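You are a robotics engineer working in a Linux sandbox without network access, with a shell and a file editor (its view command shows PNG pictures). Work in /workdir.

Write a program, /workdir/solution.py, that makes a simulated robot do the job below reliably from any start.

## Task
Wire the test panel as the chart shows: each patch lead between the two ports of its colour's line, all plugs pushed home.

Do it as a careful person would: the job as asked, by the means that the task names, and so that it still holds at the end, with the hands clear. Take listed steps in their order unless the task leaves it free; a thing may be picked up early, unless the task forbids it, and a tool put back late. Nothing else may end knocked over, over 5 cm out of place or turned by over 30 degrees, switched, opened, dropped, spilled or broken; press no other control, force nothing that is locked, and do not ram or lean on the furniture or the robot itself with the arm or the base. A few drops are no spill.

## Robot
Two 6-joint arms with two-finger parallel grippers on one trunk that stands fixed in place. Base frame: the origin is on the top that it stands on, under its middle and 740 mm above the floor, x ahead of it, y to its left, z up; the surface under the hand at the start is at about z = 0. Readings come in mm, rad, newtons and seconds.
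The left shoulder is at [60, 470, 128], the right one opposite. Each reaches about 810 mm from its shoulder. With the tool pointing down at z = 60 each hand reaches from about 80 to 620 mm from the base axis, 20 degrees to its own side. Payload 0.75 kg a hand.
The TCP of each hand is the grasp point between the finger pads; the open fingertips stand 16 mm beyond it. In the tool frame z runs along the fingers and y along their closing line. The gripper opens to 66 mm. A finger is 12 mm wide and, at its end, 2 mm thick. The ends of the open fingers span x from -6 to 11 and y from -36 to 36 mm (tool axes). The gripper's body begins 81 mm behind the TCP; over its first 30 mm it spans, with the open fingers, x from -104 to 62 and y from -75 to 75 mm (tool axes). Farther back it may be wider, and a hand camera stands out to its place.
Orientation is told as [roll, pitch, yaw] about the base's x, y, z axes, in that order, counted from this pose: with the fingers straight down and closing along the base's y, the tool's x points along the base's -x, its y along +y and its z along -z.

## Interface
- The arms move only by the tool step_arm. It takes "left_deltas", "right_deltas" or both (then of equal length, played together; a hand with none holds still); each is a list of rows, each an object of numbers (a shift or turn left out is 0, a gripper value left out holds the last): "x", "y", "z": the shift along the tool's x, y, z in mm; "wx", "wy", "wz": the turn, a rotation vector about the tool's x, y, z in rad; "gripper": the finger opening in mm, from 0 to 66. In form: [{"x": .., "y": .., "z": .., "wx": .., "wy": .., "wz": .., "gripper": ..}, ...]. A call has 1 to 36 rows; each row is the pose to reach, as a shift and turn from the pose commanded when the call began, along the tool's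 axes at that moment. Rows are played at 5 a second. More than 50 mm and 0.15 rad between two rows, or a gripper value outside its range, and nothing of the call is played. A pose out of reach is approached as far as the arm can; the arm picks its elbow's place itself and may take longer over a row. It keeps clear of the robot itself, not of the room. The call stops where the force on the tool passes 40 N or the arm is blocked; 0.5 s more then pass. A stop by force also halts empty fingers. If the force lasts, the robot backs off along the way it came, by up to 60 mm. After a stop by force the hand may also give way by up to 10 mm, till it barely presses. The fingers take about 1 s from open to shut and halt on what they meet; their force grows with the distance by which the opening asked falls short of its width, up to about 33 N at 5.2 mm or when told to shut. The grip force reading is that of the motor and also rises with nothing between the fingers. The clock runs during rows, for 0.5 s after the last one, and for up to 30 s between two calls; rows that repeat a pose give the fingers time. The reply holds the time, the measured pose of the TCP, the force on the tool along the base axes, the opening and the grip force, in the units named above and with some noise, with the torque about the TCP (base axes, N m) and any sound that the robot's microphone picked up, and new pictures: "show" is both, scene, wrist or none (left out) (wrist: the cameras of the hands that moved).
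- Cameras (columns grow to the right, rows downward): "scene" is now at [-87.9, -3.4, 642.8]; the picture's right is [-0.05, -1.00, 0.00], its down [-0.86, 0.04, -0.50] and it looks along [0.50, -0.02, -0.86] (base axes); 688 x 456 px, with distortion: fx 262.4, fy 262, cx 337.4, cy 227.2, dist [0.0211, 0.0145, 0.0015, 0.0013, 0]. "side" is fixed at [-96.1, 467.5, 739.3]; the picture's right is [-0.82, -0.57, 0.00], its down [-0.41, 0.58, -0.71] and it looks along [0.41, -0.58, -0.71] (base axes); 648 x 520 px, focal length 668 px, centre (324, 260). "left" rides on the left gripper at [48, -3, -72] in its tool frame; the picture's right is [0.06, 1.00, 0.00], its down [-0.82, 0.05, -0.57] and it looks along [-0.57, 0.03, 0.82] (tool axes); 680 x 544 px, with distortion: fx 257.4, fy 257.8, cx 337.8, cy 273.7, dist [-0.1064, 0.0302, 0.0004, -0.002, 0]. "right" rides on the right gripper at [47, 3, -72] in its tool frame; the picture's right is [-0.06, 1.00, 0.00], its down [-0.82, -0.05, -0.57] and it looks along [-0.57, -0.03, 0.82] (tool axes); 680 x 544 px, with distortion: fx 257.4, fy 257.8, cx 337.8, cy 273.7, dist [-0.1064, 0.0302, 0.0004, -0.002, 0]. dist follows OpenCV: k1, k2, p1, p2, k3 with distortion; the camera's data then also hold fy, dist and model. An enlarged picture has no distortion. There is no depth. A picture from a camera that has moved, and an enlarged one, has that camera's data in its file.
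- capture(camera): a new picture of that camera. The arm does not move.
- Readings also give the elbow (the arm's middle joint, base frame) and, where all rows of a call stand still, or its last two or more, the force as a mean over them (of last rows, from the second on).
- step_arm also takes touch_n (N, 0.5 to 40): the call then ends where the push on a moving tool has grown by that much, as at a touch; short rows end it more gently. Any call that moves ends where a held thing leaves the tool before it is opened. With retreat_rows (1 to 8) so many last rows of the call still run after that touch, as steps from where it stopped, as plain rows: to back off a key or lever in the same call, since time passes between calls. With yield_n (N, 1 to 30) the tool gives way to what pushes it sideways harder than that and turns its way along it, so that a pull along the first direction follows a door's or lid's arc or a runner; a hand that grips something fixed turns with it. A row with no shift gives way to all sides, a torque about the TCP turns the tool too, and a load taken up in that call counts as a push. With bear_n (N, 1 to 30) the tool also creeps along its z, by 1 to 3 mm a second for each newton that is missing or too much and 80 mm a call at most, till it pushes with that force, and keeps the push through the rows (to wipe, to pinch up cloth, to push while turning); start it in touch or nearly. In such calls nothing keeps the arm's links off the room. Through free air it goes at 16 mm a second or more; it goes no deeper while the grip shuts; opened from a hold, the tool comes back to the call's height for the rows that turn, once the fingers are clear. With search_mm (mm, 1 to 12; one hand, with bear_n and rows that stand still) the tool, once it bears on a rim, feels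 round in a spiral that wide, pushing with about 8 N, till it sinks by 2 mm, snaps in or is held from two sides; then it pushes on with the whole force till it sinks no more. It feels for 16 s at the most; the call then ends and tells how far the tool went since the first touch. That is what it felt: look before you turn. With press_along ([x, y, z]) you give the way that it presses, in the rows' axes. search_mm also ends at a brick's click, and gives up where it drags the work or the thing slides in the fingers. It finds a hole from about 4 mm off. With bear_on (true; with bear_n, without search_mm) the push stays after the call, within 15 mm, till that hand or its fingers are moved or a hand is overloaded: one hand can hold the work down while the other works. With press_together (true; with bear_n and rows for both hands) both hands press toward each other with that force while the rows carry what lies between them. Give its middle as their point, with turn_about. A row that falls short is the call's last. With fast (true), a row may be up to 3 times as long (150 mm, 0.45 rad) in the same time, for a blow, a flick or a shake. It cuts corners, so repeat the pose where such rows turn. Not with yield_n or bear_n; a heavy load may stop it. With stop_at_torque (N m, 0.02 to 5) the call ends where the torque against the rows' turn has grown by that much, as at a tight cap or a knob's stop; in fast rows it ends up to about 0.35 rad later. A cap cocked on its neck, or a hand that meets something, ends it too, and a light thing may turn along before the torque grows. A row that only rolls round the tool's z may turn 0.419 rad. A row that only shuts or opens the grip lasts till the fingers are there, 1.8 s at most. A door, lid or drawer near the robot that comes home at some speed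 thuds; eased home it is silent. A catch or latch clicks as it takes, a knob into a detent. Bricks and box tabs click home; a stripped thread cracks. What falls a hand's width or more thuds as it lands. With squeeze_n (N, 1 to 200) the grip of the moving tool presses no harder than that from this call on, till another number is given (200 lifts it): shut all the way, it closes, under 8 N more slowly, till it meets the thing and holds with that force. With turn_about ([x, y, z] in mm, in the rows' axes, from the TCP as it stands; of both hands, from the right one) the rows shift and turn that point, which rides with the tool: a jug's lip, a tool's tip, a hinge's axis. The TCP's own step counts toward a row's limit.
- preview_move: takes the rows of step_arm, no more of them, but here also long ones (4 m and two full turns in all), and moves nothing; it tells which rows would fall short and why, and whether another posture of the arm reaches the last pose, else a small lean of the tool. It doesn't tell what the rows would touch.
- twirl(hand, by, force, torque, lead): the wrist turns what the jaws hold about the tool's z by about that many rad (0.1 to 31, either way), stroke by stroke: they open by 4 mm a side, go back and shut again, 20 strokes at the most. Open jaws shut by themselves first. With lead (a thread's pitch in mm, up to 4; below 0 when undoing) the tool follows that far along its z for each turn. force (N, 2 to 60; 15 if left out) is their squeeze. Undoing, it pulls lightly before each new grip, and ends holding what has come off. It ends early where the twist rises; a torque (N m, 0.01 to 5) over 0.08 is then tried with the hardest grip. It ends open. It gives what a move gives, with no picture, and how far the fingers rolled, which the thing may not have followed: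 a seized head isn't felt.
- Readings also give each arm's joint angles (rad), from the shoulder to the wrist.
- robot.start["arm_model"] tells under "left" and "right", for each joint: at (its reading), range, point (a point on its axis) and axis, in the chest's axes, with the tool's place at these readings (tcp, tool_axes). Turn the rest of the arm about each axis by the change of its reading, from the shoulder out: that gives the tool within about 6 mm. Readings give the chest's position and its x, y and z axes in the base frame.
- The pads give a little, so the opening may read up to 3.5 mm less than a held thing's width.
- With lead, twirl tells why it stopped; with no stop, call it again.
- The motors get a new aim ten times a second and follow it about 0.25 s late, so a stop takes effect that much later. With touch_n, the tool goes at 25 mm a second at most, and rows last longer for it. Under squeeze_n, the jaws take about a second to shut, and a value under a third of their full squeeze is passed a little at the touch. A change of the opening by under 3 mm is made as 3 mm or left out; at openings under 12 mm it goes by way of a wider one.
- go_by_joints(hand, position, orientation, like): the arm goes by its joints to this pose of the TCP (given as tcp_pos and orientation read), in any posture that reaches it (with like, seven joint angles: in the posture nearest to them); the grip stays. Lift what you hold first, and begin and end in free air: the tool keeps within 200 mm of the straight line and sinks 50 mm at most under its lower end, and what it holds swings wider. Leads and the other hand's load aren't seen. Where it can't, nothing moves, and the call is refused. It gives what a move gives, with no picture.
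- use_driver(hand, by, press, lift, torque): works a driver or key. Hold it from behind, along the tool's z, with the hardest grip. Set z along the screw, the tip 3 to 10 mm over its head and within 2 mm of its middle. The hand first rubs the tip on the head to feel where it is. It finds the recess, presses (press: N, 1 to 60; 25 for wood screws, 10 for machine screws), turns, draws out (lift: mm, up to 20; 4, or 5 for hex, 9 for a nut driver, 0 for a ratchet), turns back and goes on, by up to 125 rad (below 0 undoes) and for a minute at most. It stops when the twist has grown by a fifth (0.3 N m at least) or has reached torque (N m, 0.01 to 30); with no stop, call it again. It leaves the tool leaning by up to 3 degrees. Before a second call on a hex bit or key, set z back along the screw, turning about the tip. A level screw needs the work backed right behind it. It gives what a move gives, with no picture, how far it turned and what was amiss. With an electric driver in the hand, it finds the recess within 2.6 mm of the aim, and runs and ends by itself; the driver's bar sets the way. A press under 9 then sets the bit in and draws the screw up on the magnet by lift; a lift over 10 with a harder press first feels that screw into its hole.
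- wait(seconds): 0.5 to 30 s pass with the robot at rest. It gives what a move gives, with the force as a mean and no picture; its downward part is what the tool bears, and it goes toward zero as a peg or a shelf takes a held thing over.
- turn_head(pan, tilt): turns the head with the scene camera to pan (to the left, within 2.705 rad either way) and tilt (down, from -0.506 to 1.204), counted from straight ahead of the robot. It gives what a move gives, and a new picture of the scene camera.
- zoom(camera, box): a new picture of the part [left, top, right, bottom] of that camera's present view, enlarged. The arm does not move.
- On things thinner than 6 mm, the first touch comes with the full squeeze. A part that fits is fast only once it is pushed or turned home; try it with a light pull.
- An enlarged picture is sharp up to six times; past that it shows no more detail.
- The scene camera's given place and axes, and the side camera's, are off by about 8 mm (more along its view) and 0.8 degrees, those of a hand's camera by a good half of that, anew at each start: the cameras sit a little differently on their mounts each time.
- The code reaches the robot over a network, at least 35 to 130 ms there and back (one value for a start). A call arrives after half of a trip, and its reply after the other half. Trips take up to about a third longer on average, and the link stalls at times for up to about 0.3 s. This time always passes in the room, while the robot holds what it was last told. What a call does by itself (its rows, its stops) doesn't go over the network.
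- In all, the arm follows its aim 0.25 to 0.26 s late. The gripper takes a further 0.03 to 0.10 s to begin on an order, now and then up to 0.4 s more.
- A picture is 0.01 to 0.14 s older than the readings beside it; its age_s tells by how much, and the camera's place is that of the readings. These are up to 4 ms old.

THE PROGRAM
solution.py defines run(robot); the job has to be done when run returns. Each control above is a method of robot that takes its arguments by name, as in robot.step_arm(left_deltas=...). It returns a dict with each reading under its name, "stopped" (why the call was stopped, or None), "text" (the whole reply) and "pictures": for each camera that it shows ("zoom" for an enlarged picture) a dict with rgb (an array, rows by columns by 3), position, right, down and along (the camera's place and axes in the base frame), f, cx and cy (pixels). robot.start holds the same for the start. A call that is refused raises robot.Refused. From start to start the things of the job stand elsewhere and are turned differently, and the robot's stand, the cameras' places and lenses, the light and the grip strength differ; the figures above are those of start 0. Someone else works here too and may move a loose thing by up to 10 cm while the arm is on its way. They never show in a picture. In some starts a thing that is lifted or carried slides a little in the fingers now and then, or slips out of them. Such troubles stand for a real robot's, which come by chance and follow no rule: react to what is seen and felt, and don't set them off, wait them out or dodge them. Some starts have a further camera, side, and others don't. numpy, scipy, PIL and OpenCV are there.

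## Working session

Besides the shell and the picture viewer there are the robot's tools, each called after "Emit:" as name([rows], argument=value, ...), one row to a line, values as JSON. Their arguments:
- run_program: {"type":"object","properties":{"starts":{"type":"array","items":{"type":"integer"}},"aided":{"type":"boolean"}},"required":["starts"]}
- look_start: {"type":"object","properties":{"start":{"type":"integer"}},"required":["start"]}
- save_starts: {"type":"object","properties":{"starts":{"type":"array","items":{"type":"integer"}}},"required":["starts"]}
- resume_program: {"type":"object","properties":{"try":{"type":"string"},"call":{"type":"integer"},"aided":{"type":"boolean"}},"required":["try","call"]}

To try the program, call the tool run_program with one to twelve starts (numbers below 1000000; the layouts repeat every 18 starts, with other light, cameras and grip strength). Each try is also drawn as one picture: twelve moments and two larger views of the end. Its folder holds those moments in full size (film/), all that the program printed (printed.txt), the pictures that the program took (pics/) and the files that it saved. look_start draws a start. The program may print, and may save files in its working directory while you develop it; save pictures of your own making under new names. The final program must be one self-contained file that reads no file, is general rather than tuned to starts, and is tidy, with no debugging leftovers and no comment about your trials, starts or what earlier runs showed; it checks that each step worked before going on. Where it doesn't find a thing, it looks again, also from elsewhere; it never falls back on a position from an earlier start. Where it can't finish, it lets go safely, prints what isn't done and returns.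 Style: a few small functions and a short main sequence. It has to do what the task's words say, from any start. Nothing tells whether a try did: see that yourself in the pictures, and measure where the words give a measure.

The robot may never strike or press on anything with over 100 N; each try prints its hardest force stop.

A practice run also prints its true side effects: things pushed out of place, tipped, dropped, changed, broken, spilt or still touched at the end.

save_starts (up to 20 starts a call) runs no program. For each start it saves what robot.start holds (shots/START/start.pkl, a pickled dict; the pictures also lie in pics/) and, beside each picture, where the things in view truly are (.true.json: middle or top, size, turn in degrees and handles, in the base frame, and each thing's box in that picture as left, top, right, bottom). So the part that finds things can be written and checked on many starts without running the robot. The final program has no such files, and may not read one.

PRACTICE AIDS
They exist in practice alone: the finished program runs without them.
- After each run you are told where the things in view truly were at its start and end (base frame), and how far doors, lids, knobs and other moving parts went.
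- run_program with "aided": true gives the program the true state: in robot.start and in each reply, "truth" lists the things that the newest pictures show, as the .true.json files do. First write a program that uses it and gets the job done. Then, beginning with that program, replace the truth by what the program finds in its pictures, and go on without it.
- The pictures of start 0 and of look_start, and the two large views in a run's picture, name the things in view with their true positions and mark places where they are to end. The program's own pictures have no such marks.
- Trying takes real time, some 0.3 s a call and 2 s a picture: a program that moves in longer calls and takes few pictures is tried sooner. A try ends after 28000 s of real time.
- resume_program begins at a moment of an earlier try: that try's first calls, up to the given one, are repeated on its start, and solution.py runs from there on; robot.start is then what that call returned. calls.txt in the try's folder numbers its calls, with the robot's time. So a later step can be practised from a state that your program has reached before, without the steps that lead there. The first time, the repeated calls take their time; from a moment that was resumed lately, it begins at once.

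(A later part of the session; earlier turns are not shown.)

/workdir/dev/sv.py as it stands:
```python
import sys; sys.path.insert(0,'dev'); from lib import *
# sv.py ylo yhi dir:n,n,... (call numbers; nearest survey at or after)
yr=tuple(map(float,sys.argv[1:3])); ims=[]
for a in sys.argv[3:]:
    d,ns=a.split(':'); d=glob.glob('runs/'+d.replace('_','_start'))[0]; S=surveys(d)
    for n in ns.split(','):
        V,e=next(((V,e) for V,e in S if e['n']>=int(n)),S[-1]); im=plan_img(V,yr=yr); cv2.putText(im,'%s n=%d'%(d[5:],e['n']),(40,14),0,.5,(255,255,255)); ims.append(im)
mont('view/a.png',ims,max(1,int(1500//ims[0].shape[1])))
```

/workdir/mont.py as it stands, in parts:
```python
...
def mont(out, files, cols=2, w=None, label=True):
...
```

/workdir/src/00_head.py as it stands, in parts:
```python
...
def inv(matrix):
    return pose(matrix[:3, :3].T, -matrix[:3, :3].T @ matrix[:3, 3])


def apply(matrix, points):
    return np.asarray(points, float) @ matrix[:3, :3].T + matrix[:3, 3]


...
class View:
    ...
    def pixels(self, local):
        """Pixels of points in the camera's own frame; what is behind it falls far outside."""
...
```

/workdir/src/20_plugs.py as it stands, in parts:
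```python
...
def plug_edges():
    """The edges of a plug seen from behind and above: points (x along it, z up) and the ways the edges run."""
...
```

View /workdir/view/a.png

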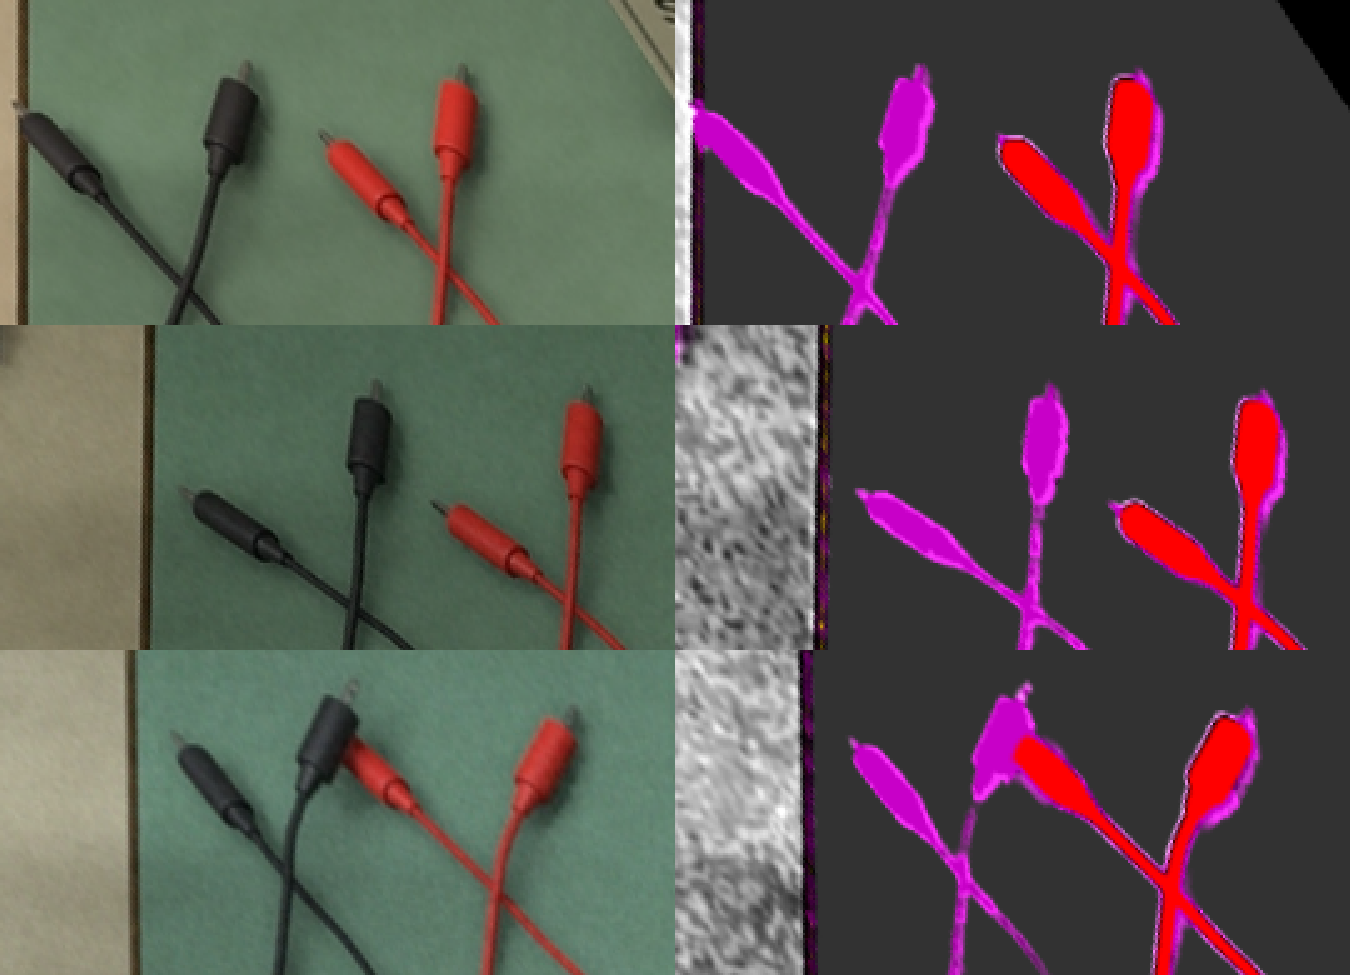

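```bash
cd /workdir && sed -n '/^\[12[0-9] /,/^\[24[0-9] /p' runs/019_start43/log.txt | cut -c1-190 | tail -n +3; echo; sed -n '/^\[15[0-9] /,/^\[23[0-9] /p' runs/019_start50/log.txt | cut -c1-150; echo; sed -n '/^\[63[0-9] /,/^\[69[0-9] /p' runs/019_start48/log.txt | cut -c1-150;  python3 dev/sv.py -440 100 019_43:125,175,232 019_36:130,177,190,200 019_50:150
```

```text
[125 199s p56] == WIRE 10 blue
[128 199s p59]   seen blue(267,-219,9|0.98) blue(275,-266,9|0.98)
[128 199s p59]   take right blue(275,-266,9|0.98) [20.  0.] -2.0
[130 209s p60]     locate True 33 [-1.   2.6 -1.1  0.2  0.5 -0.1]
[130 209s p60]    sight blue(281,-267,9|0.98) moved 5.9
[132 212s p61]     locate True 168 [-4.5  0.6 -0.5  0.2 -0.2  0. ]
[132 212s p61]    sight blue(277,-266,9|0.96) moved 3.5
[136 218s p61]    !! stopped in row 1 (right hand): the force on the tool passed its limit at 47 N (the readings are from after the stop); the commanded pose is now the measured one []
[139 224s p61]    width 11.5 [-1.5 -0.  14.9]
[140 224s p62]    held [ 1.  -0.1 11.7] pitch -21.1 score 0.46 tip moved [ 2.6 -0.1 -2.8]
[143 229s p63]   line up 10 0 (0, 0)
[146 231s p65]    held [ 1.1 -0.1 11.7] pitch -20.8 score 0.47 tip moved [ 0.1  0.  -0.1]
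[151 237s p68]    held [ 0.8 -0.2 12.3] pitch -20.3 score 0.48 tip moved [-0.3 -0.1  0.3]
[155 241s p70]    tip [-1.2 -0.4  2. ]
[169 262s p70]    push True 0:-0.9 0:-2.6 0:-4.0 0:-4.8 0:-5.2 3:-7.8 3:-8.6 3:-8.9 6:-9.6 6:-9.9 9:-10.4 12:-14.4* 12:-14.6 -2:-14.9 [ -0.6   0.1 -14.9]
[173 269s p71] follow [404.4 -15.5] -0.89 397
[173 269s p71] == WIRE 9 blue
[176 269s p74]   seen blue(360,-201,-18|0.98)
[176 269s p74]   take right blue(360,-201,-18|0.98) [28.  0.] -2.0
[178 275s p75]     locate True 271 [ 2.5 -0.2 -0.5 -0.2 -0.1 -0.1]
[178 275s p75]    sight blue(360,-200,-17|0.97) moved 0.8
[180 278s p76]    sight blue(360,-201,-18|0.96) moved 0.7
[186 290s p76]    width 11.8 [-2.6 -0.  14.7]
[187 290s p77]    held [-6.5 -1.  26.4] pitch -52.5 score 0.26 tip moved [ 3.8 -1.  20.8]
[189 294s p78]     locate True 170 [ 3.2 -0.5 -0.9  0.2 -0.8  0.2]
[190 296s p78]   line up 9 20 (0, 0)
[192 298s p79]     locate True 458 [ 1.6  2.3  1.6 -0.2 -0.1 -0.5]
[193 298s p80]    held [-4.8 -0.8 23.5] pitch -56.0 score 0.27 tip moved [ 3.   0.2 -1.9]
[198 303s p83]    held [-7.3 -1.  27.6] pitch -53.0 score 0.29 tip moved [-3.6 -0.2  3.3]
[202 308s p85]    tip [ 0.1 -2.1  1.9]
[220 334s p85]    push False 0:0.2 0:-1.3 0:-2.6 0:-4.3 0:-4.5 3:-4.8 6:-5.4 9:-12.3 9:-20.0 9:-27.6 9:-34.2 9:-34.1 12:-34.1 15:-34.5 18:-34.7 21:-35.6 21:-36.1 -2:-36.7 [ -0.5  -1.1 -36.7]
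[221 339s p85]   line up 9 20 (0, 0)
[224 341s p87]    held [-6.2  0.1 35. ] pitch -65.2 score 0.21 tip moved [ 6.3  1.1 10.5]
[229 346s p90]    held [-12.5   1.1  46.3] pitch -64.6 score 0.22 tip moved [-6.6  0.9 11.1]
[229 346s p90] PRINT wire: the right hand cannot reach [ 322. -175.   50.]
[229 346s p90] PRINT put_down: the right hand cannot reach [ 297. -174.   51.]
[233 357s p91] follow [404.5 -15.5] -0.87 395
[233 357s p91] == WIRE 9 blue
[236 357s p94]   seen blue(376,-196,-34|0.97)
[236 357s p94]   take right blue(376,-196,-34|0.97) [38.  0.] -2.0
[238 365s p95]    sight blue(379,-197,-33|0.98) moved 2.3
[240 367s p96]    sight blue(379,-198,-33|0.96) moved 0.7

[151 230s p65]    push True 0:1.5 0:-0.0 0:-1.5 0:-2.7 0:-3.1 3:-4.5 3:-5.2 6:-7.8 6:-9.3 6:-9.6 9:-9.9 12:-10.8 12:-11.1 15:-14.9* 15:-14.9 -2:-14.8 
[155 237s p66] follow [458.4  40.8] 1.9 404
[155 237s p66] == WIRE 9 blue
[158 237s p69]   seen blue(424,-150,-20|0.99)
[158 237s p69]   take right blue(424,-150,-20|0.99) [28.  0.] -2.0
[160 244s p70]    sight blue(424,-149,-20|0.97) moved 0.5
[162 246s p71]    sight blue(426,-150,-20|0.97) moved 1.7
[168 258s p71]    width 11.5 [-2.7 -0.  14.9]
[169 258s p72]    held [-15.7  -0.1  23.2] pitch -28.8 score 0.27 tip moved [-12.8  -0.1   8.6]
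[172 264s p73]   line up 9 0 (0, 0)
[175 266s p75]    held [-13.9  -0.3  20.4] pitch -29.5 score 0.28 tip moved [ 1.9 -0.2 -2.5]
[180 271s p78]    held [-17.   -0.3  10.5] pitch -26.1 score 0.33 tip moved [ -3.9   0.  -11.4]
[184 276s p80]    tip [0.3 1.1 2.4]
[191 286s p80]    push False 0:0.8 0:0.9 3:0.8 6:0.7 9:0.6 12:0.2 -2:1.8 [-0.2 -1.6  1.8]
[192 289s p80]   line up 9 0 (0, 0)
[195 291s p82]    held [-15.2  -0.2  22.3] pitch -27.3 score 0.31 tip moved [ 2.1  0.1 12.4]
[200 297s p85]    held [-16.6   0.1   9.8] pitch -25.4 score 0.32 tip moved [ -1.9   0.2 -13.3]
[204 303s p87]    tip [-0.1 -0.2  1.8]
[210 312s p87]    push False 0:1.2 3:1.1 6:1.0 9:0.8 12:0.8 -2:2.3 [-0.8 -1.8  2.3]
[211 314s p87]   line up 9 0 (0, 1.2)
[214 316s p89]    held [-14.4  -0.2  21.1] pitch -28.5 score 0.32 tip moved [ 2.8 -0.2 12.7]
[219 321s p92]    held [-14.2  -0.2  20.8] pitch -28.5 score 0.32 tip moved [ 0.2  0.  -0.4]
[223 326s p94]    tip [0.5 1.4 3.2]
[239 349s p94]    push True 0:1.5 0:-0.9 0:-1.7 0:-1.9 3:-3.8 3:-5.4 3:-5.8 6:-8.9 6:-9.7 6:-10.1 9:-11.1 9:-11.3 12:-14.0 12:-15.6* 12:-15.7 -2:-15.6

[632 932s p214]   seen black(400,435,-2|0.96) black(364,487,55|0.96) black(252,-420,-82|0.72)
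[632 932s p214]   take left black(400,435,-2|0.96) [20.  0.] -2.0
[634 938s p215]     locate False 13 [0. 0. 0. 0. 0. 0.]
[634 938s p215]    sight black(400,435,3|0.92) moved 0.4
[636 940s p216]     locate False 0 [0. 0. 0. 0. 0. 0.]
[636 940s p216]    sight black(401,435,3|0.88) moved 0.4
[642 951s p216]    width 11.6 [-2.6  0.  13.4]
[643 951s p217]    held [-2.5  0.2 11.5] pitch -27.7 score 0.44 tip moved [1.6 0.2 1.6]
[646 960s p218]   line up 4 0 (0, 0)
[649 962s p220]    held [-2.4  0.3 11.5] pitch -23.6 score 0.43 tip moved [-0.8  0.1 -1.8]
[654 967s p223]    held [-3.6  0.2 13.4] pitch -20.9 score 0.42 tip moved [-1.7 -0.1  0.7]
[658 972s p225]    tip [1.4 1.2 0.9]
[673 993s p225]    push False 0:-1.0 0:-2.2 0:-3.2 0:-3.9 3:-6.0 3:-6.6 6:-9.7 6:-9.7 9:-9.8 12:-9.9 15:-10.1 18:-10.3 21:-11.3 21:-11.6 -2:-11.4 [  0
[674 996s p225]   line up 4 0 (0, 0)
[677 998s p227]    held [-2.8  0.3 12. ] pitch -24.0 score 0.43 tip moved [ 1.4  0.1 -0. ]
[682 1002s p230]    held [-2.6  0.3 12. ] pitch -23.2 score 0.43 tip moved [ 0.1  0.  -0.4]
[686 1007s p232]    tip [-0.  -0.1  3. ]
[702 1029s p232]    push True 0:0.6 0:-1.9 0:-3.2 0:-3.5 3:-4.9 3:-5.7 3:-6.0 6:-8.6 6:-9.1 9:-9.6 12:-10.6 12:-10.9 15:-11.1 18:-15.1* 18:-15.1 -2:-1
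[706 1038s p233] follow [375.5   0.4] 0.75 230
[706 1038s p233] == WIRE 0 black
[709 1038s p236]   seen black(269,298,71|0.98) black(252,-420,-81|0.72)
[709 1038s p236]   take left black(269,298,71|0.98) [20.  0.] -2.0
[711 1045s p237]    sight black(270,298,71|0.95) moved 0.6
[713 1048s p238]    sight black(270,298,71|0.91) moved 0.2
[719 1060s p238]    width 11.8 [-1.5  0.  13.3]
[720 1060s p239]    held [-2.   0.2 13.3] pitch -19.2 score 0.49 tip moved [-0.6  0.2 -0.3]
[723 1068s p240]   line up 0 0 (0, 0)
[726 1070s p242]    held [-1.5  0.3 12.6] pitch -19.5 score 0.46 tip moved [ 0.6  0.1 -0.6]
[731 1075s p245]    held [-1.6  0.1 12.5] pitch -19.3 score 0.46 tip moved [ 0.1 -0.2 -0.5]
[735 1079s p247]    tip [-0.8 -0.2  2.5]
[747 1096s p247]    push True 0:0.5 0:-1.3 0:-1.6 3:-1.8 6:-4.4 6:-7.6 6:-9.1 6:-9.3 9:-9.9 12:-14.4* 12:-14.5 -2:-14.4 [  0.    0.  -14.4]
[751 1104s p248] follow [375.6   0.4] 0.73 218
[757 1104s p254] PRINT All twelve plugs are home.
[757 1104s p254] END real 1594 cpu 104
```

View /workdir/view/a.png

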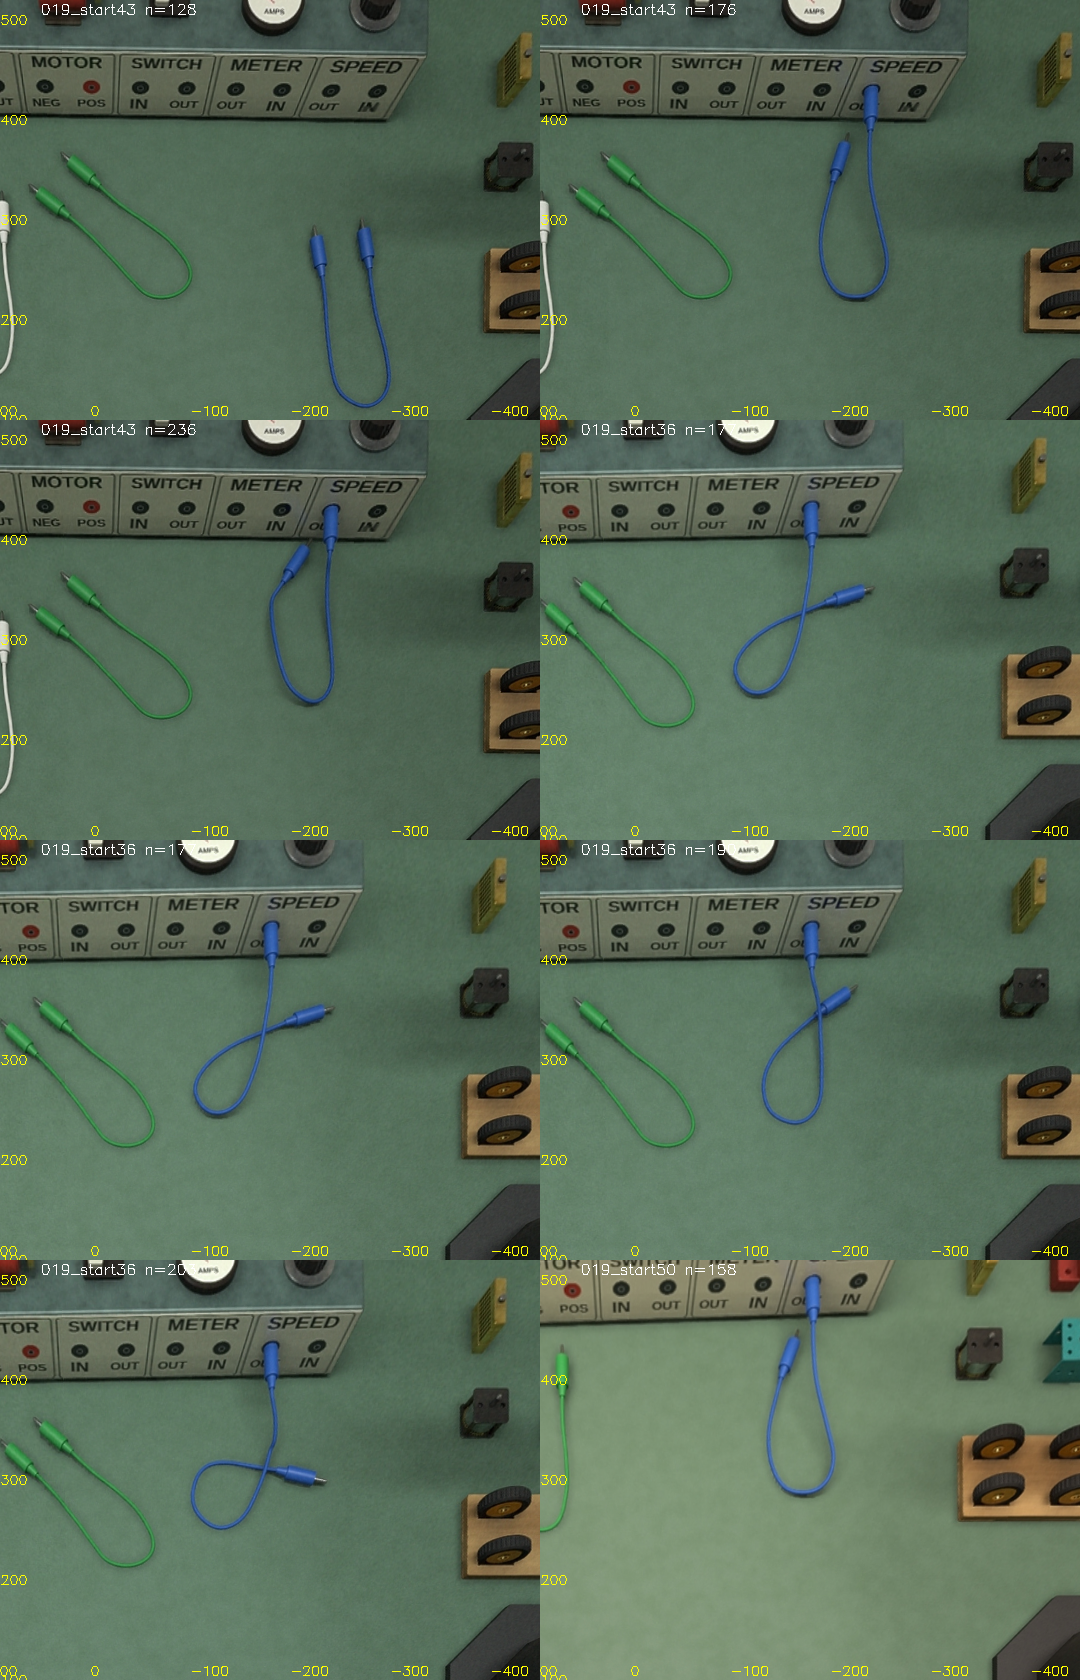

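```bash
cd /workdir && cat > dev/hv.py <<'EOF'
import sys; sys.path.insert(0,'dev'); from lib import *
ims=[]; pts,_=plug_edges()
for a in sys.argv[1:]:
    d,ns=a.split(':'); d=glob.glob('runs/'+d.replace('_','_start'))[0]; K=[(v,e) for t,v,e in kept(d) if t=='held']
    for n in ns.split(','):
        v,e=next((v,e) for v,e in K if e['n']>=int(n)); im=bgr(v,.8)
        for p in v.pixels(apply(inv(e['mount'])@e['held'],pts)): cv2.circle(im,tuple(map(int,p)),3,(255,0,255),-1)
        cv2.putText(im,'%s %d %.2f'%(d[5:],e['n'],e['score']),(5,25),0,.9,(0,255,255),2); ims.append(im)
mont('view/a.png',ims,4,300)
EOF
python3 dev/hv.py 019_50:169,175,180,219 019_43:187,198 019_48:643,654; cat runs/019*/log.txt | grep -o "score [0-9.]*" | awk '{printf "%.2f\n", int($2*25)/25}' | sort | uniq -c | tr '\n' ' '; echo; cat runs/019*/log.txt | grep -E "tip moved" | awk -F'tip moved' '{gsub(/[\[\]]/,"",$2); split($2,a," "); if (a[1]^2+a[3]^2>16) print $0}' | cut -c1-120 | head -30; grep -E "step_arm" runs/019_start50/calls.txt | sed -n '118,126p'
```

```text
      2 0.20       5 0.24       8 0.28      13 0.32      21 0.36      57 0.40     108 0.44      74 0.48       8 0.52 
[542 823s p189]    held [-11.2   0.1  16.9] pitch -18.5 score 0.48   -8.1  0.1  2.1
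[167 247s p72]    held [-10.   -0.2  18.9] pitch -28.0 score 0.37   -7.5 -0.2  4.2
[167 240s p72]    held [-11.7  -0.4  18.8] pitch -28.3 score 0.37   -10.   -0.4   4.9
[187 290s p77]    held [-6.5 -1.  26.4] pitch -52.5 score 0.26    3.8 -1.  20.8
[198 303s p83]    held [-7.3 -1.  27.6] pitch -53.0 score 0.29   -3.6 -0.2  3.3
[224 341s p87]    held [-6.2  0.1 35. ] pitch -65.2 score 0.21    6.3  1.1 10.5
[229 346s p90]    held [-12.5   1.1  46.3] pitch -64.6 score 0.22   -6.6  0.9 11.1
[187 285s p77]    held [-11.2  -0.3  17.7] pitch -29.1 score 0.27   -8.5 -0.3  3.9
[205 319s p82]    held [-0.4 -0.2 19.5] pitch -39.1 score 0.38   -2.3 -0.2  5.8
[211 328s p85]    held [-0.5 -0.1 21. ] pitch -45.2 score 0.39   2.  0.1 3.7
[169 258s p72]    held [-15.7  -0.1  23.2] pitch -28.8 score 0.27   -12.8  -0.1   8.6
[180 271s p78]    held [-17.   -0.3  10.5] pitch -26.1 score 0.33    -3.9   0.  -11.4
[195 291s p82]    held [-15.2  -0.2  22.3] pitch -27.3 score 0.31    2.1  0.1 12.4
[200 297s p85]    held [-16.6   0.1   9.8] pitch -25.4 score 0.32    -1.9   0.2 -13.3
[214 316s p89]    held [-14.4  -0.2  21.1] pitch -28.5 score 0.32    2.8 -0.2 12.7
[626 994s p215]    held [-1.3  0.  11.3] pitch -13.5 score 0.51    0.3  0.  -5.3
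205 304.9 s step_arm
206 306.3 s step_arm
207 307.8 s step_arm
208 309.2 s step_arm
209 310.6 s step_arm
210 312.0 s step_arm
211 314.7 s step_arm
212 316.3 s step_arm
215 319.6 s step_arm
```

View /workdir/view/a.png

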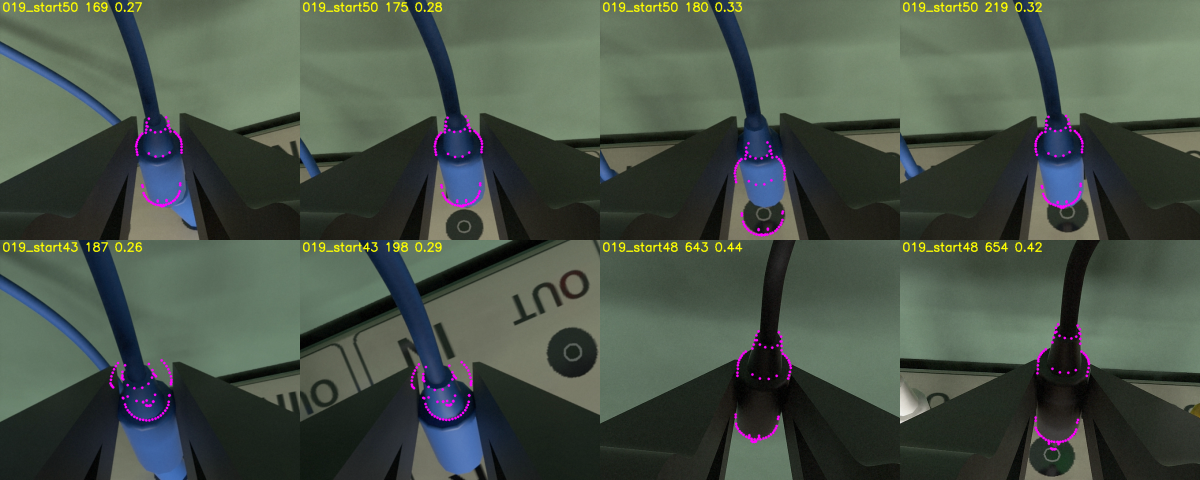

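```bash
cd /workdir && ls . src dev && wc -l src/*.py && cat src/00_head.py src/10_panel.py
```

```text
.:
__pycache__
dev
mont.py
montage.py
pics
runs
shots
solution.py
src
start0
view

dev:
base.py
build.sh
e1.py
e10.py
e11.py
e12.py
e13.py
e14.py
e2.py
e3.py
e4.py
e5.py
e6.py
e7.py
e8.py
e9.py
ed.py
hand.py
hv.py
layouts.py
lib.py
log.py
reg.pkl
reg2.pkl
sv.py
t1.py
t2.py
t3.py
t4.py
t5.py
trace.py
util.py

src:
00_head.py
10_panel.py
20_plugs.py
30_arm.py
40_survey.py
45_chart.py
50_skills.py
60_job.py
  150 src/00_head.py
  175 src/10_panel.py
  195 src/20_plugs.py
  249 src/30_arm.py
  133 src/40_survey.py
   39 src/45_chart.py
  284 src/50_skills.py
  167 src/60_job.py
 1392 total
"""Wire the test panel as its chart shows, one banana plug at a time.

The panel's printed face is the common landmark: the head camera photographs it once, and every
later picture is registered against that photograph.  All places are in this panel-anchored frame
(mm), which lies close to the base frame.
"""
import itertools
from collections import namedtuple

import cv2
import numpy as np
from scipy import ndimage
from scipy.optimize import least_squares, minimize
from scipy.spatial.transform import Rotation

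# The panel: twelve ports in six pairs, in one row on its upright face.
PORT_U = np.array([(k // 2 - 2.5) * 90.0 + (k % 2 - 0.5) * 43.8 for k in range(12)])
PORT_Z = 42.5
DISC_RADIUS = 8.2
FRAME_EDGES = (-35.6, 38.7)
FACE_HALF_LENGTH, PANEL_HEIGHT, PANEL_DEPTH, KNOB_HEIGHT = 272.0, 84.0, 85.0, 122.0

UP = np.array([0.0, 0.0, 1.0])
TOOL_DOWN = np.diag([-1.0, 1.0, -1.0])


class Trouble(Exception):
    """A step did not work out; the text says why."""


# ---------------------------------------------------------------- geometry

def rot(vector):
    return cv2.Rodrigues(np.asarray(vector, float))[0]


def rotvec(matrix):
    return Rotation.from_matrix(matrix).as_rotvec()


def pose(rotation, position):
    matrix = np.eye(4)
    matrix[:3, :3], matrix[:3, 3] = rotation, position
    return matrix


def inv(matrix):
    return pose(matrix[:3, :3].T, -matrix[:3, :3].T @ matrix[:3, 3])


def apply(matrix, points):
    return np.asarray(points, float) @ matrix[:3, :3].T + matrix[:3, 3]


def nudged(matrix, twist):
    """The pose shifted along, and turned on the spot about, the outer frame's axes."""
    return pose(rot(twist[3:6]) @ matrix[:3, :3], matrix[:3, 3] + twist[:3])


def twist_to(goal, start):
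    return np.r_[goal[:3, 3] - start[:3, 3], rotvec(goal[:3, :3] @ start[:3, :3].T)]


def shifted(matrix, shift):
    return pose(matrix[:3, :3], matrix[:3, 3] + shift)


def line(start, goal, shift, turn):
    """Even steps from one pose to another, none longer than the shift or the turn."""
    twist = twist_to(goal, start)
    count = int(np.ceil(max(np.linalg.norm(twist[:3]) / shift, np.linalg.norm(twist[3:]) / turn, 0.5)))
    return [nudged(start, twist * index / count) for index in range(1, count + 1)]


def heading(yaw):
    return np.array([np.cos(yaw), np.sin(yaw), 0.0])


def wrap(angle):
    return (angle + np.pi) % (2 * np.pi) - np.pi


class View:
    """A picture with its lens and its camera's pose (axes: right, down, along)."""

    def __init__(self, picture):
        self.rgb = picture["rgb"]
        self.focal = np.array([picture["f"], picture.get("fy", picture["f"])], float)
        self.centre = np.array([picture["cx"], picture["cy"]], float)
        self.dist = np.array(picture.get("dist", np.zeros(5)), float)
        axes = np.column_stack([picture[name] for name in ("right", "down", "along")])
        self.read = pose(Rotation.from_matrix(axes).as_matrix(), picture["position"])
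        self.pose = self.read

    def pixels(self, local):
        """Pixels of points in the camera's own frame; what is behind it falls far outside."""
        depth = np.maximum(local[..., 2], 1e-3)
        x, y = np.clip(local[..., 0] / depth, -3, 3), np.clip(local[..., 1] / depth, -3, 3)
        k1, k2, p1, p2, k3 = self.dist
        r2 = x * x + y * y
        gain = 1 + r2 * (k1 + r2 * (k2 + r2 * k3))
        bent = np.stack([x * gain + 2 * p1 * x * y + p2 * (r2 + 2 * x * x),
                         y * gain + 2 * p2 * x * y + p1 * (r2 + 2 * y * y)], -1)
        return bent * self.focal + self.centre

    def project(self, points):
        return self.pixels(apply(inv(self.pose), points))

    def rays(self, pixels):
        """Directions of pixels in the camera's own frame, with depth 1."""
        lens = np.array([[self.focal[0], 0, self.centre[0]], [0, self.focal[1], self.centre[1]], [0, 0, 1]])
        flat = cv2.undistortPoints(np.asarray(pixels, float).reshape(-1, 1, 2), lens, self.dist)[:, 0]
        return np.column_stack([flat, np.ones(len(flat))])

    def sample(self, image, points):
        """The image's values at a grid of points, NaN outside of it."""
        pixels = self.project(points).astype(np.float32)
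        return cv2.remap(image.astype(np.float32), pixels, None, cv2.INTER_LINEAR,
                         borderMode=cv2.BORDER_CONSTANT, borderValue=(np.nan,) * 4)

    def box(self, points):
        """The part of the picture that holds the points."""
        pixels = self.project(points).reshape(-1, 2)
        size = np.array(self.rgb.shape[1::-1])
        low, high = np.clip(pixels.min(0), 0, size - 24), np.clip(pixels.max(0), 0, size)
        return [int(value) for value in (*low, *np.maximum(high, low + 24))]


def blur(image, sigma):
    return cv2.GaussianBlur(np.asarray(image, np.float32), (0, 0), sigma)


def ramp(value, zero, one):
    return np.clip((value - zero) / (one - zero), 0, 1)


def peak(score):
    """The highest value of a map and its place (column, row) to a fraction of a pixel."""
    row, column = np.unravel_index(np.argmax(score), score.shape)
    place = np.array([column, row], float)
    if 0 < row < score.shape[0] - 1 and 0 < column < score.shape[1] - 1:
        for axis, (a, b, c) in enumerate((score[row, column - 1:column + 2], score[row - 1:row + 2, column])):
            place[axis] += 0.5 * (a - c) / min(a - 2 * b + c, -1e-9)
    return float(score[row, column]), place


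def table_grid(x_range, y_range, z, step):
    """Points of a level plane; rows run along x and columns along y."""
    x, y = np.meshgrid(np.arange(*x_range, step), np.arange(*y_range, step), indexing="ij")
    return np.stack([x, y, np.full_like(x, z)], -1)


# ---------------------------------------------------------------- the panel

def find_port_row(view):
    """Middle and yaw of the row of twelve dark discs, or None."""
    step = 1.5
    grid = table_grid((250.0, 620.0), (-480.0, 520.0), PORT_Z, step)
    plan = np.nan_to_num(view.sample(np.log(view.rgb[..., 1] + 5.0), grid), nan=4.5)
    x, y = np.mgrid[-8:9, -10:11] * step
    response = cv2.matchTemplate(cv2.copyMakeBorder(plan, 8, 8, 10, 10, cv2.BORDER_REPLICATE),
                                 blur(np.hypot(x / 0.8, y) > DISC_RADIUS, 0.7), cv2.TM_CCOEFF_NORMED)
    discs = np.argwhere((response > 0.5) & (response == cv2.dilate(response, np.ones((9, 9)))))
    response, best = cv2.dilate(response, np.ones((3, 3))), (0.45, None)
    for first, last in itertools.permutations(discs, 2):
        span = (first - last) * step
        if span[1] > 2 * abs(span[0]) and abs(np.hypot(*span) / np.ptp(PORT_U) - 1) < 0.08:
            row = np.rint(first + np.outer((PORT_U - PORT_U[0]) / np.ptp(PORT_U), last - first)).astype(int)
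            score = np.sort(response[tuple(row.T)])[:4].mean()
            if score > best[0]:
                best = (score, (grid[0, 0] + np.r_[first + last, 0] * step / 2, np.arctan2(-span[0], span[1])))
    return best[1]


def finger_mask(rgb):
    """The black fingers in a hand camera's picture: the broad dark patches that reach its edge."""
    level = blur(rgb.max(2), 1.0)
    dark = cv2.morphologyEx(np.uint8(level < 0.5 * np.percentile(level, 75)), cv2.MORPH_OPEN, np.ones((7, 7)))
    patches = cv2.connectedComponents(dark)[1]
    return cv2.dilate(dark * np.isin(patches, np.r_[patches[-1], patches[:, 0], patches[:, -1]]), np.ones((5, 5))) > 0


def shrink(image, factor):
    return cv2.resize(np.float32(image), None, fx=1 / factor, fy=1 / factor, interpolation=cv2.INTER_AREA)


def tile_shifts(seen, face, size=12):
    """Tile by tile, where `seen` is found in `face`: tile middles, shifts and their covariances, in cells."""
    seen, face = (cv2.GaussianBlur(image, (5, 5), 1.1) for image in (seen, face))
    rows, columns = np.indices(face.shape)
    layers = np.dstack([face, *np.gradient(face), cv2.Laplacian(face, -1), seen, rows, columns])
    tiles = np.lib.stride_tricks.sliding_window_view(layers, (size, size), (0, 1))[::size * 2 // 3, ::size * 2 // 3]
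    tiles = tiles.reshape(-1, 7, size * size)
    known = np.isfinite(tiles).all(1, keepdims=True)
    count = known.sum((1, 2))
    tiles, known, count = (values[count > size * size / 3] for values in (tiles, known, count))
    means = np.where(known, tiles, 0).sum(2) / count[:, None]
    tiles = np.where(known, tiles - means[..., None], 0)[:, :5]
    moments = tiles @ tiles.transpose(0, 2, 1) / count[:, None, None]
    inverse = np.linalg.inv(moments[:, :4, :4] + 1e-6 * np.eye(4))
    fit = (inverse @ moments[:, :4, 4:])[..., 0]
    rest = moments[:, 4, 4] - np.sum(fit * moments[:, :4, 4], 1)
    good = (np.abs(fit[:, 0] - 1.1) < 0.75) & (rest < 0.25 * moments[:, 4, 4]) & (moments[:, 0, 0] > 0.005)
    noise = 20 * (rest[good] + 1e-4) / count[good] / fit[good, 0] ** 2
    return means[good, 5:], fit[good, 1:3] / fit[good, :1], inverse[good, 1:3, 1:3] * noise[:, None, None]


class Panel:
    """The panel's place and a photograph of its face, in mm to the right (u) and up (v)."""

    STEP = 0.5

    def __init__(self, middle, yaw):
        self.u, self.v = np.meshgrid(np.arange(-288.0, 288.0, self.STEP), np.arange(-48.0, 48.0, self.STEP))
        self.face, self.agreeing, self.plugged = None, np.inf, set()
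        self.place(middle, yaw)

    def place(self, middle, yaw):
        self.middle, self.yaw = middle, yaw
        self.inward, self.right = heading(yaw), heading(yaw - np.pi / 2)
        self.grid = self.point(self.u, self.v)

    def point(self, u, v, out=0.0):
        u, v, out = (np.asarray(value, float)[..., None] for value in (u, v, out))
        return self.middle + u * self.right + v * UP - out * self.inward

    def port(self, index, out=0.0):
        return self.point(PORT_U[index], 0.0, out)

    def local(self, points):
        """(u, v, distance in front of the face) of points."""
        return (np.asarray(points) - self.middle) @ np.column_stack([self.right, UP, -self.inward])

    def distance(self, points):
        """How near the points come to the panel, the things on its top and the plugs in it."""
        boxes = [((-FACE_HALF_LENGTH, -PORT_Z, -PANEL_DEPTH), (FACE_HALF_LENGTH, PANEL_HEIGHT - PORT_Z, 0)),
                 ((12 - FACE_HALF_LENGTH, 0, -PANEL_DEPTH), (FACE_HALF_LENGTH - 12, KNOB_HEIGHT - PORT_Z, -15))]
        boxes += [((PORT_U[port] - RADIUS, -RADIUS, 0), (PORT_U[port] + RADIUS, RADIUS, 42)) for port in self.plugged]
        local = self.local(points)
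        return min(np.linalg.norm(local - np.clip(local, low, high), axis=-1).min() for low, high in boxes)

    def cell(self, u, v):
        return int(round((v - self.v[0, 0]) / self.STEP)), int(round((u - self.u[0, 0]) / self.STEP))

    def flatten(self, views):
        """The face as the views show it from their present poses."""
        shots = np.array([view.sample(view.rgb[..., 1], self.grid) for view in views])
        weights = np.array([ndimage.distance_transform_edt(np.isfinite(shot)) ** 4 for shot in shots])
        return np.float32((np.nan_to_num(shots) * weights).sum(0) / np.maximum(weights.sum(0), 1e-9))

    def photograph(self, views):
        """Fix the head camera's pose by the discs and the face's edges, and keep the face it sees."""
        x, y = np.mgrid[-22:23, -22:23] * self.STEP
        disc = blur(np.hypot(x, y) > DISC_RADIUS, 1.0)
        for reach in (26, 8, 4):
            face, seen, true = self.flatten(views), [], []
            for u in PORT_U:
                row, column = self.cell(u, 0.0)
                crop = face[row - 22 - reach:row + 23 + reach, column - 22 - reach:column + 23 + reach]
                score, place = peak(cv2.matchTemplate(crop, disc, cv2.TM_CCOEFF_NORMED))
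                if score < 0.6:
                    raise Trouble("the panel's ports are not all in view")
                seen.append((self.u[row, column], self.v[row, column]) + (place - reach) * self.STEP)
                true.append((u, 0.0))
            for u, v in itertools.product(PORT_U, FRAME_EDGES if reach < 10 else ()):
                row, column = self.cell(u, v)
                rise = np.gradient(np.log(np.median(face[row - 6:row + 7, column - 20:column + 21], axis=1) + 40))
                seen.append((u, self.v[row, column] + (peak(rise[:, None] - [1, 0, 1])[1][1] - 6) * self.STEP))
                true.append((u, v))
            fixed = solve_pose(views[0], self.point(*np.transpose(true)), self.point(*np.transpose(seen)))
            for view in views:
                view.pose = fixed
        self.face = np.log(self.flatten(views) + 12)
        self.face[(np.abs(self.u) > FACE_HALF_LENGTH - 3) | (np.abs(self.v - 1.5) > 36.5)] = np.nan

    def register(self, view, doubt, factors=(6, 4, 4, 2, 2, 1, 1)):
        """Turn and shift a hand camera's view, whose pose has this covariance, till it shows the face as known.

        Returns the weight (6 x 6) of what the face told and the number of tiles that agree.
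        """
        level = np.where(finger_mask(view.rgb), np.nan, np.log(view.rgb[..., 1] + 12.0))
        guess, prior, axes = view.pose, np.linalg.inv(doubt), np.array([UP, self.right])
        weight, agreeing = np.zeros((6, 6)), 0
        for factor in factors:
            cell = factor * self.STEP
            middles, shifts, noise = tile_shifts(shrink(view.sample(level, self.grid), factor), shrink(self.face, factor))
            v, u = (middles * cell + (cell - self.STEP) / 2 + (self.v[0, 0], self.u[0, 0])).T
            rays = self.point(u, v) - view.pose[:3, 3]
            slides = axes - (rays @ axes.T / (rays @ self.inward)[:, None])[..., None] * self.inward
            slopes = np.concatenate([slides, np.cross(rays[:, None], slides)], 2)
            tile_weights = np.linalg.inv((noise + 0.25 ** 2 * np.eye(2)) * cell ** 2)
            step, trust = np.zeros(6), np.ones(len(u))
            for _ in range(4):
                pulls = slopes.transpose(0, 2, 1) @ tile_weights * trust[:, None, None]
                weight = (pulls @ slopes).sum(0)
                step = np.linalg.solve(weight + prior, np.einsum("nij,nj->i", pulls, shifts * cell)
                                       + prior @ twist_to(guess, view.pose))
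                misses = shifts * cell - slopes @ step
                trust = 1 / (1 + np.einsum("ni,nij,nj->n", misses, tile_weights, misses) / 4)
            view.pose, agreeing = nudged(view.pose, step), int(np.sum(trust > 0.6))
        return weight, agreeing

    def rough_shifts(self, view, middle, half, reach):
        """The few shifts of a badly known view along the face that fit this part of the print best, with their scores."""
        cell, margin = 4 * self.STEP, int(reach / 4 / self.STEP)
        level = np.where(finger_mask(view.rgb), np.nan, np.log(blur(view.rgb[..., 1], 1.0) + 12))
        part = slice(self.cell(middle - half, 0.0)[1], self.cell(middle + half, 0.0)[1])
        u, v, face = (shrink(values[:, part], 4) for values in (self.u, self.v, self.face))
        u, v = np.meshgrid(u[0, 0] + cell * np.arange(-margin, u.shape[1] + margin), v[0, 0] + cell * np.arange(-25, len(v) + 25))
        seen, face = (np.nan_to_num(image - blur(np.nan_to_num(image), 4) / np.maximum(blur(np.isfinite(image), 4), 1e-3))
                      for image in (view.sample(level, self.point(u, v)), face))
        fit = blur(cv2.matchTemplate(np.clip(seen, -0.6, 0.3), face, cv2.TM_CCORR), 1.0)
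        tops = np.argwhere(fit == cv2.dilate(fit, np.ones((7, 7))))
        tops = tops[np.argsort(-fit[tuple(tops.T)])[:3]]
        return list(zip(fit[tuple(tops.T)], ((25, margin) - tops) * cell @ np.array([UP, self.right])))


def solve_pose(view, true, seen):
    """The head camera's pose that shows the `true` points where it now puts the `seen` ones."""
    pixels, doubt = view.project(seen), np.repeat((30.0, 0.04), 3)

    def misses(step):
        return np.r_[(view.pixels(apply(inv(nudged(view.read, step * doubt)), true)) - pixels).ravel() * 2, step]

    return nudged(view.read, least_squares(misses, twist_to(view.pose, view.read) / doubt, loss="soft_l1").x * doubt)
```

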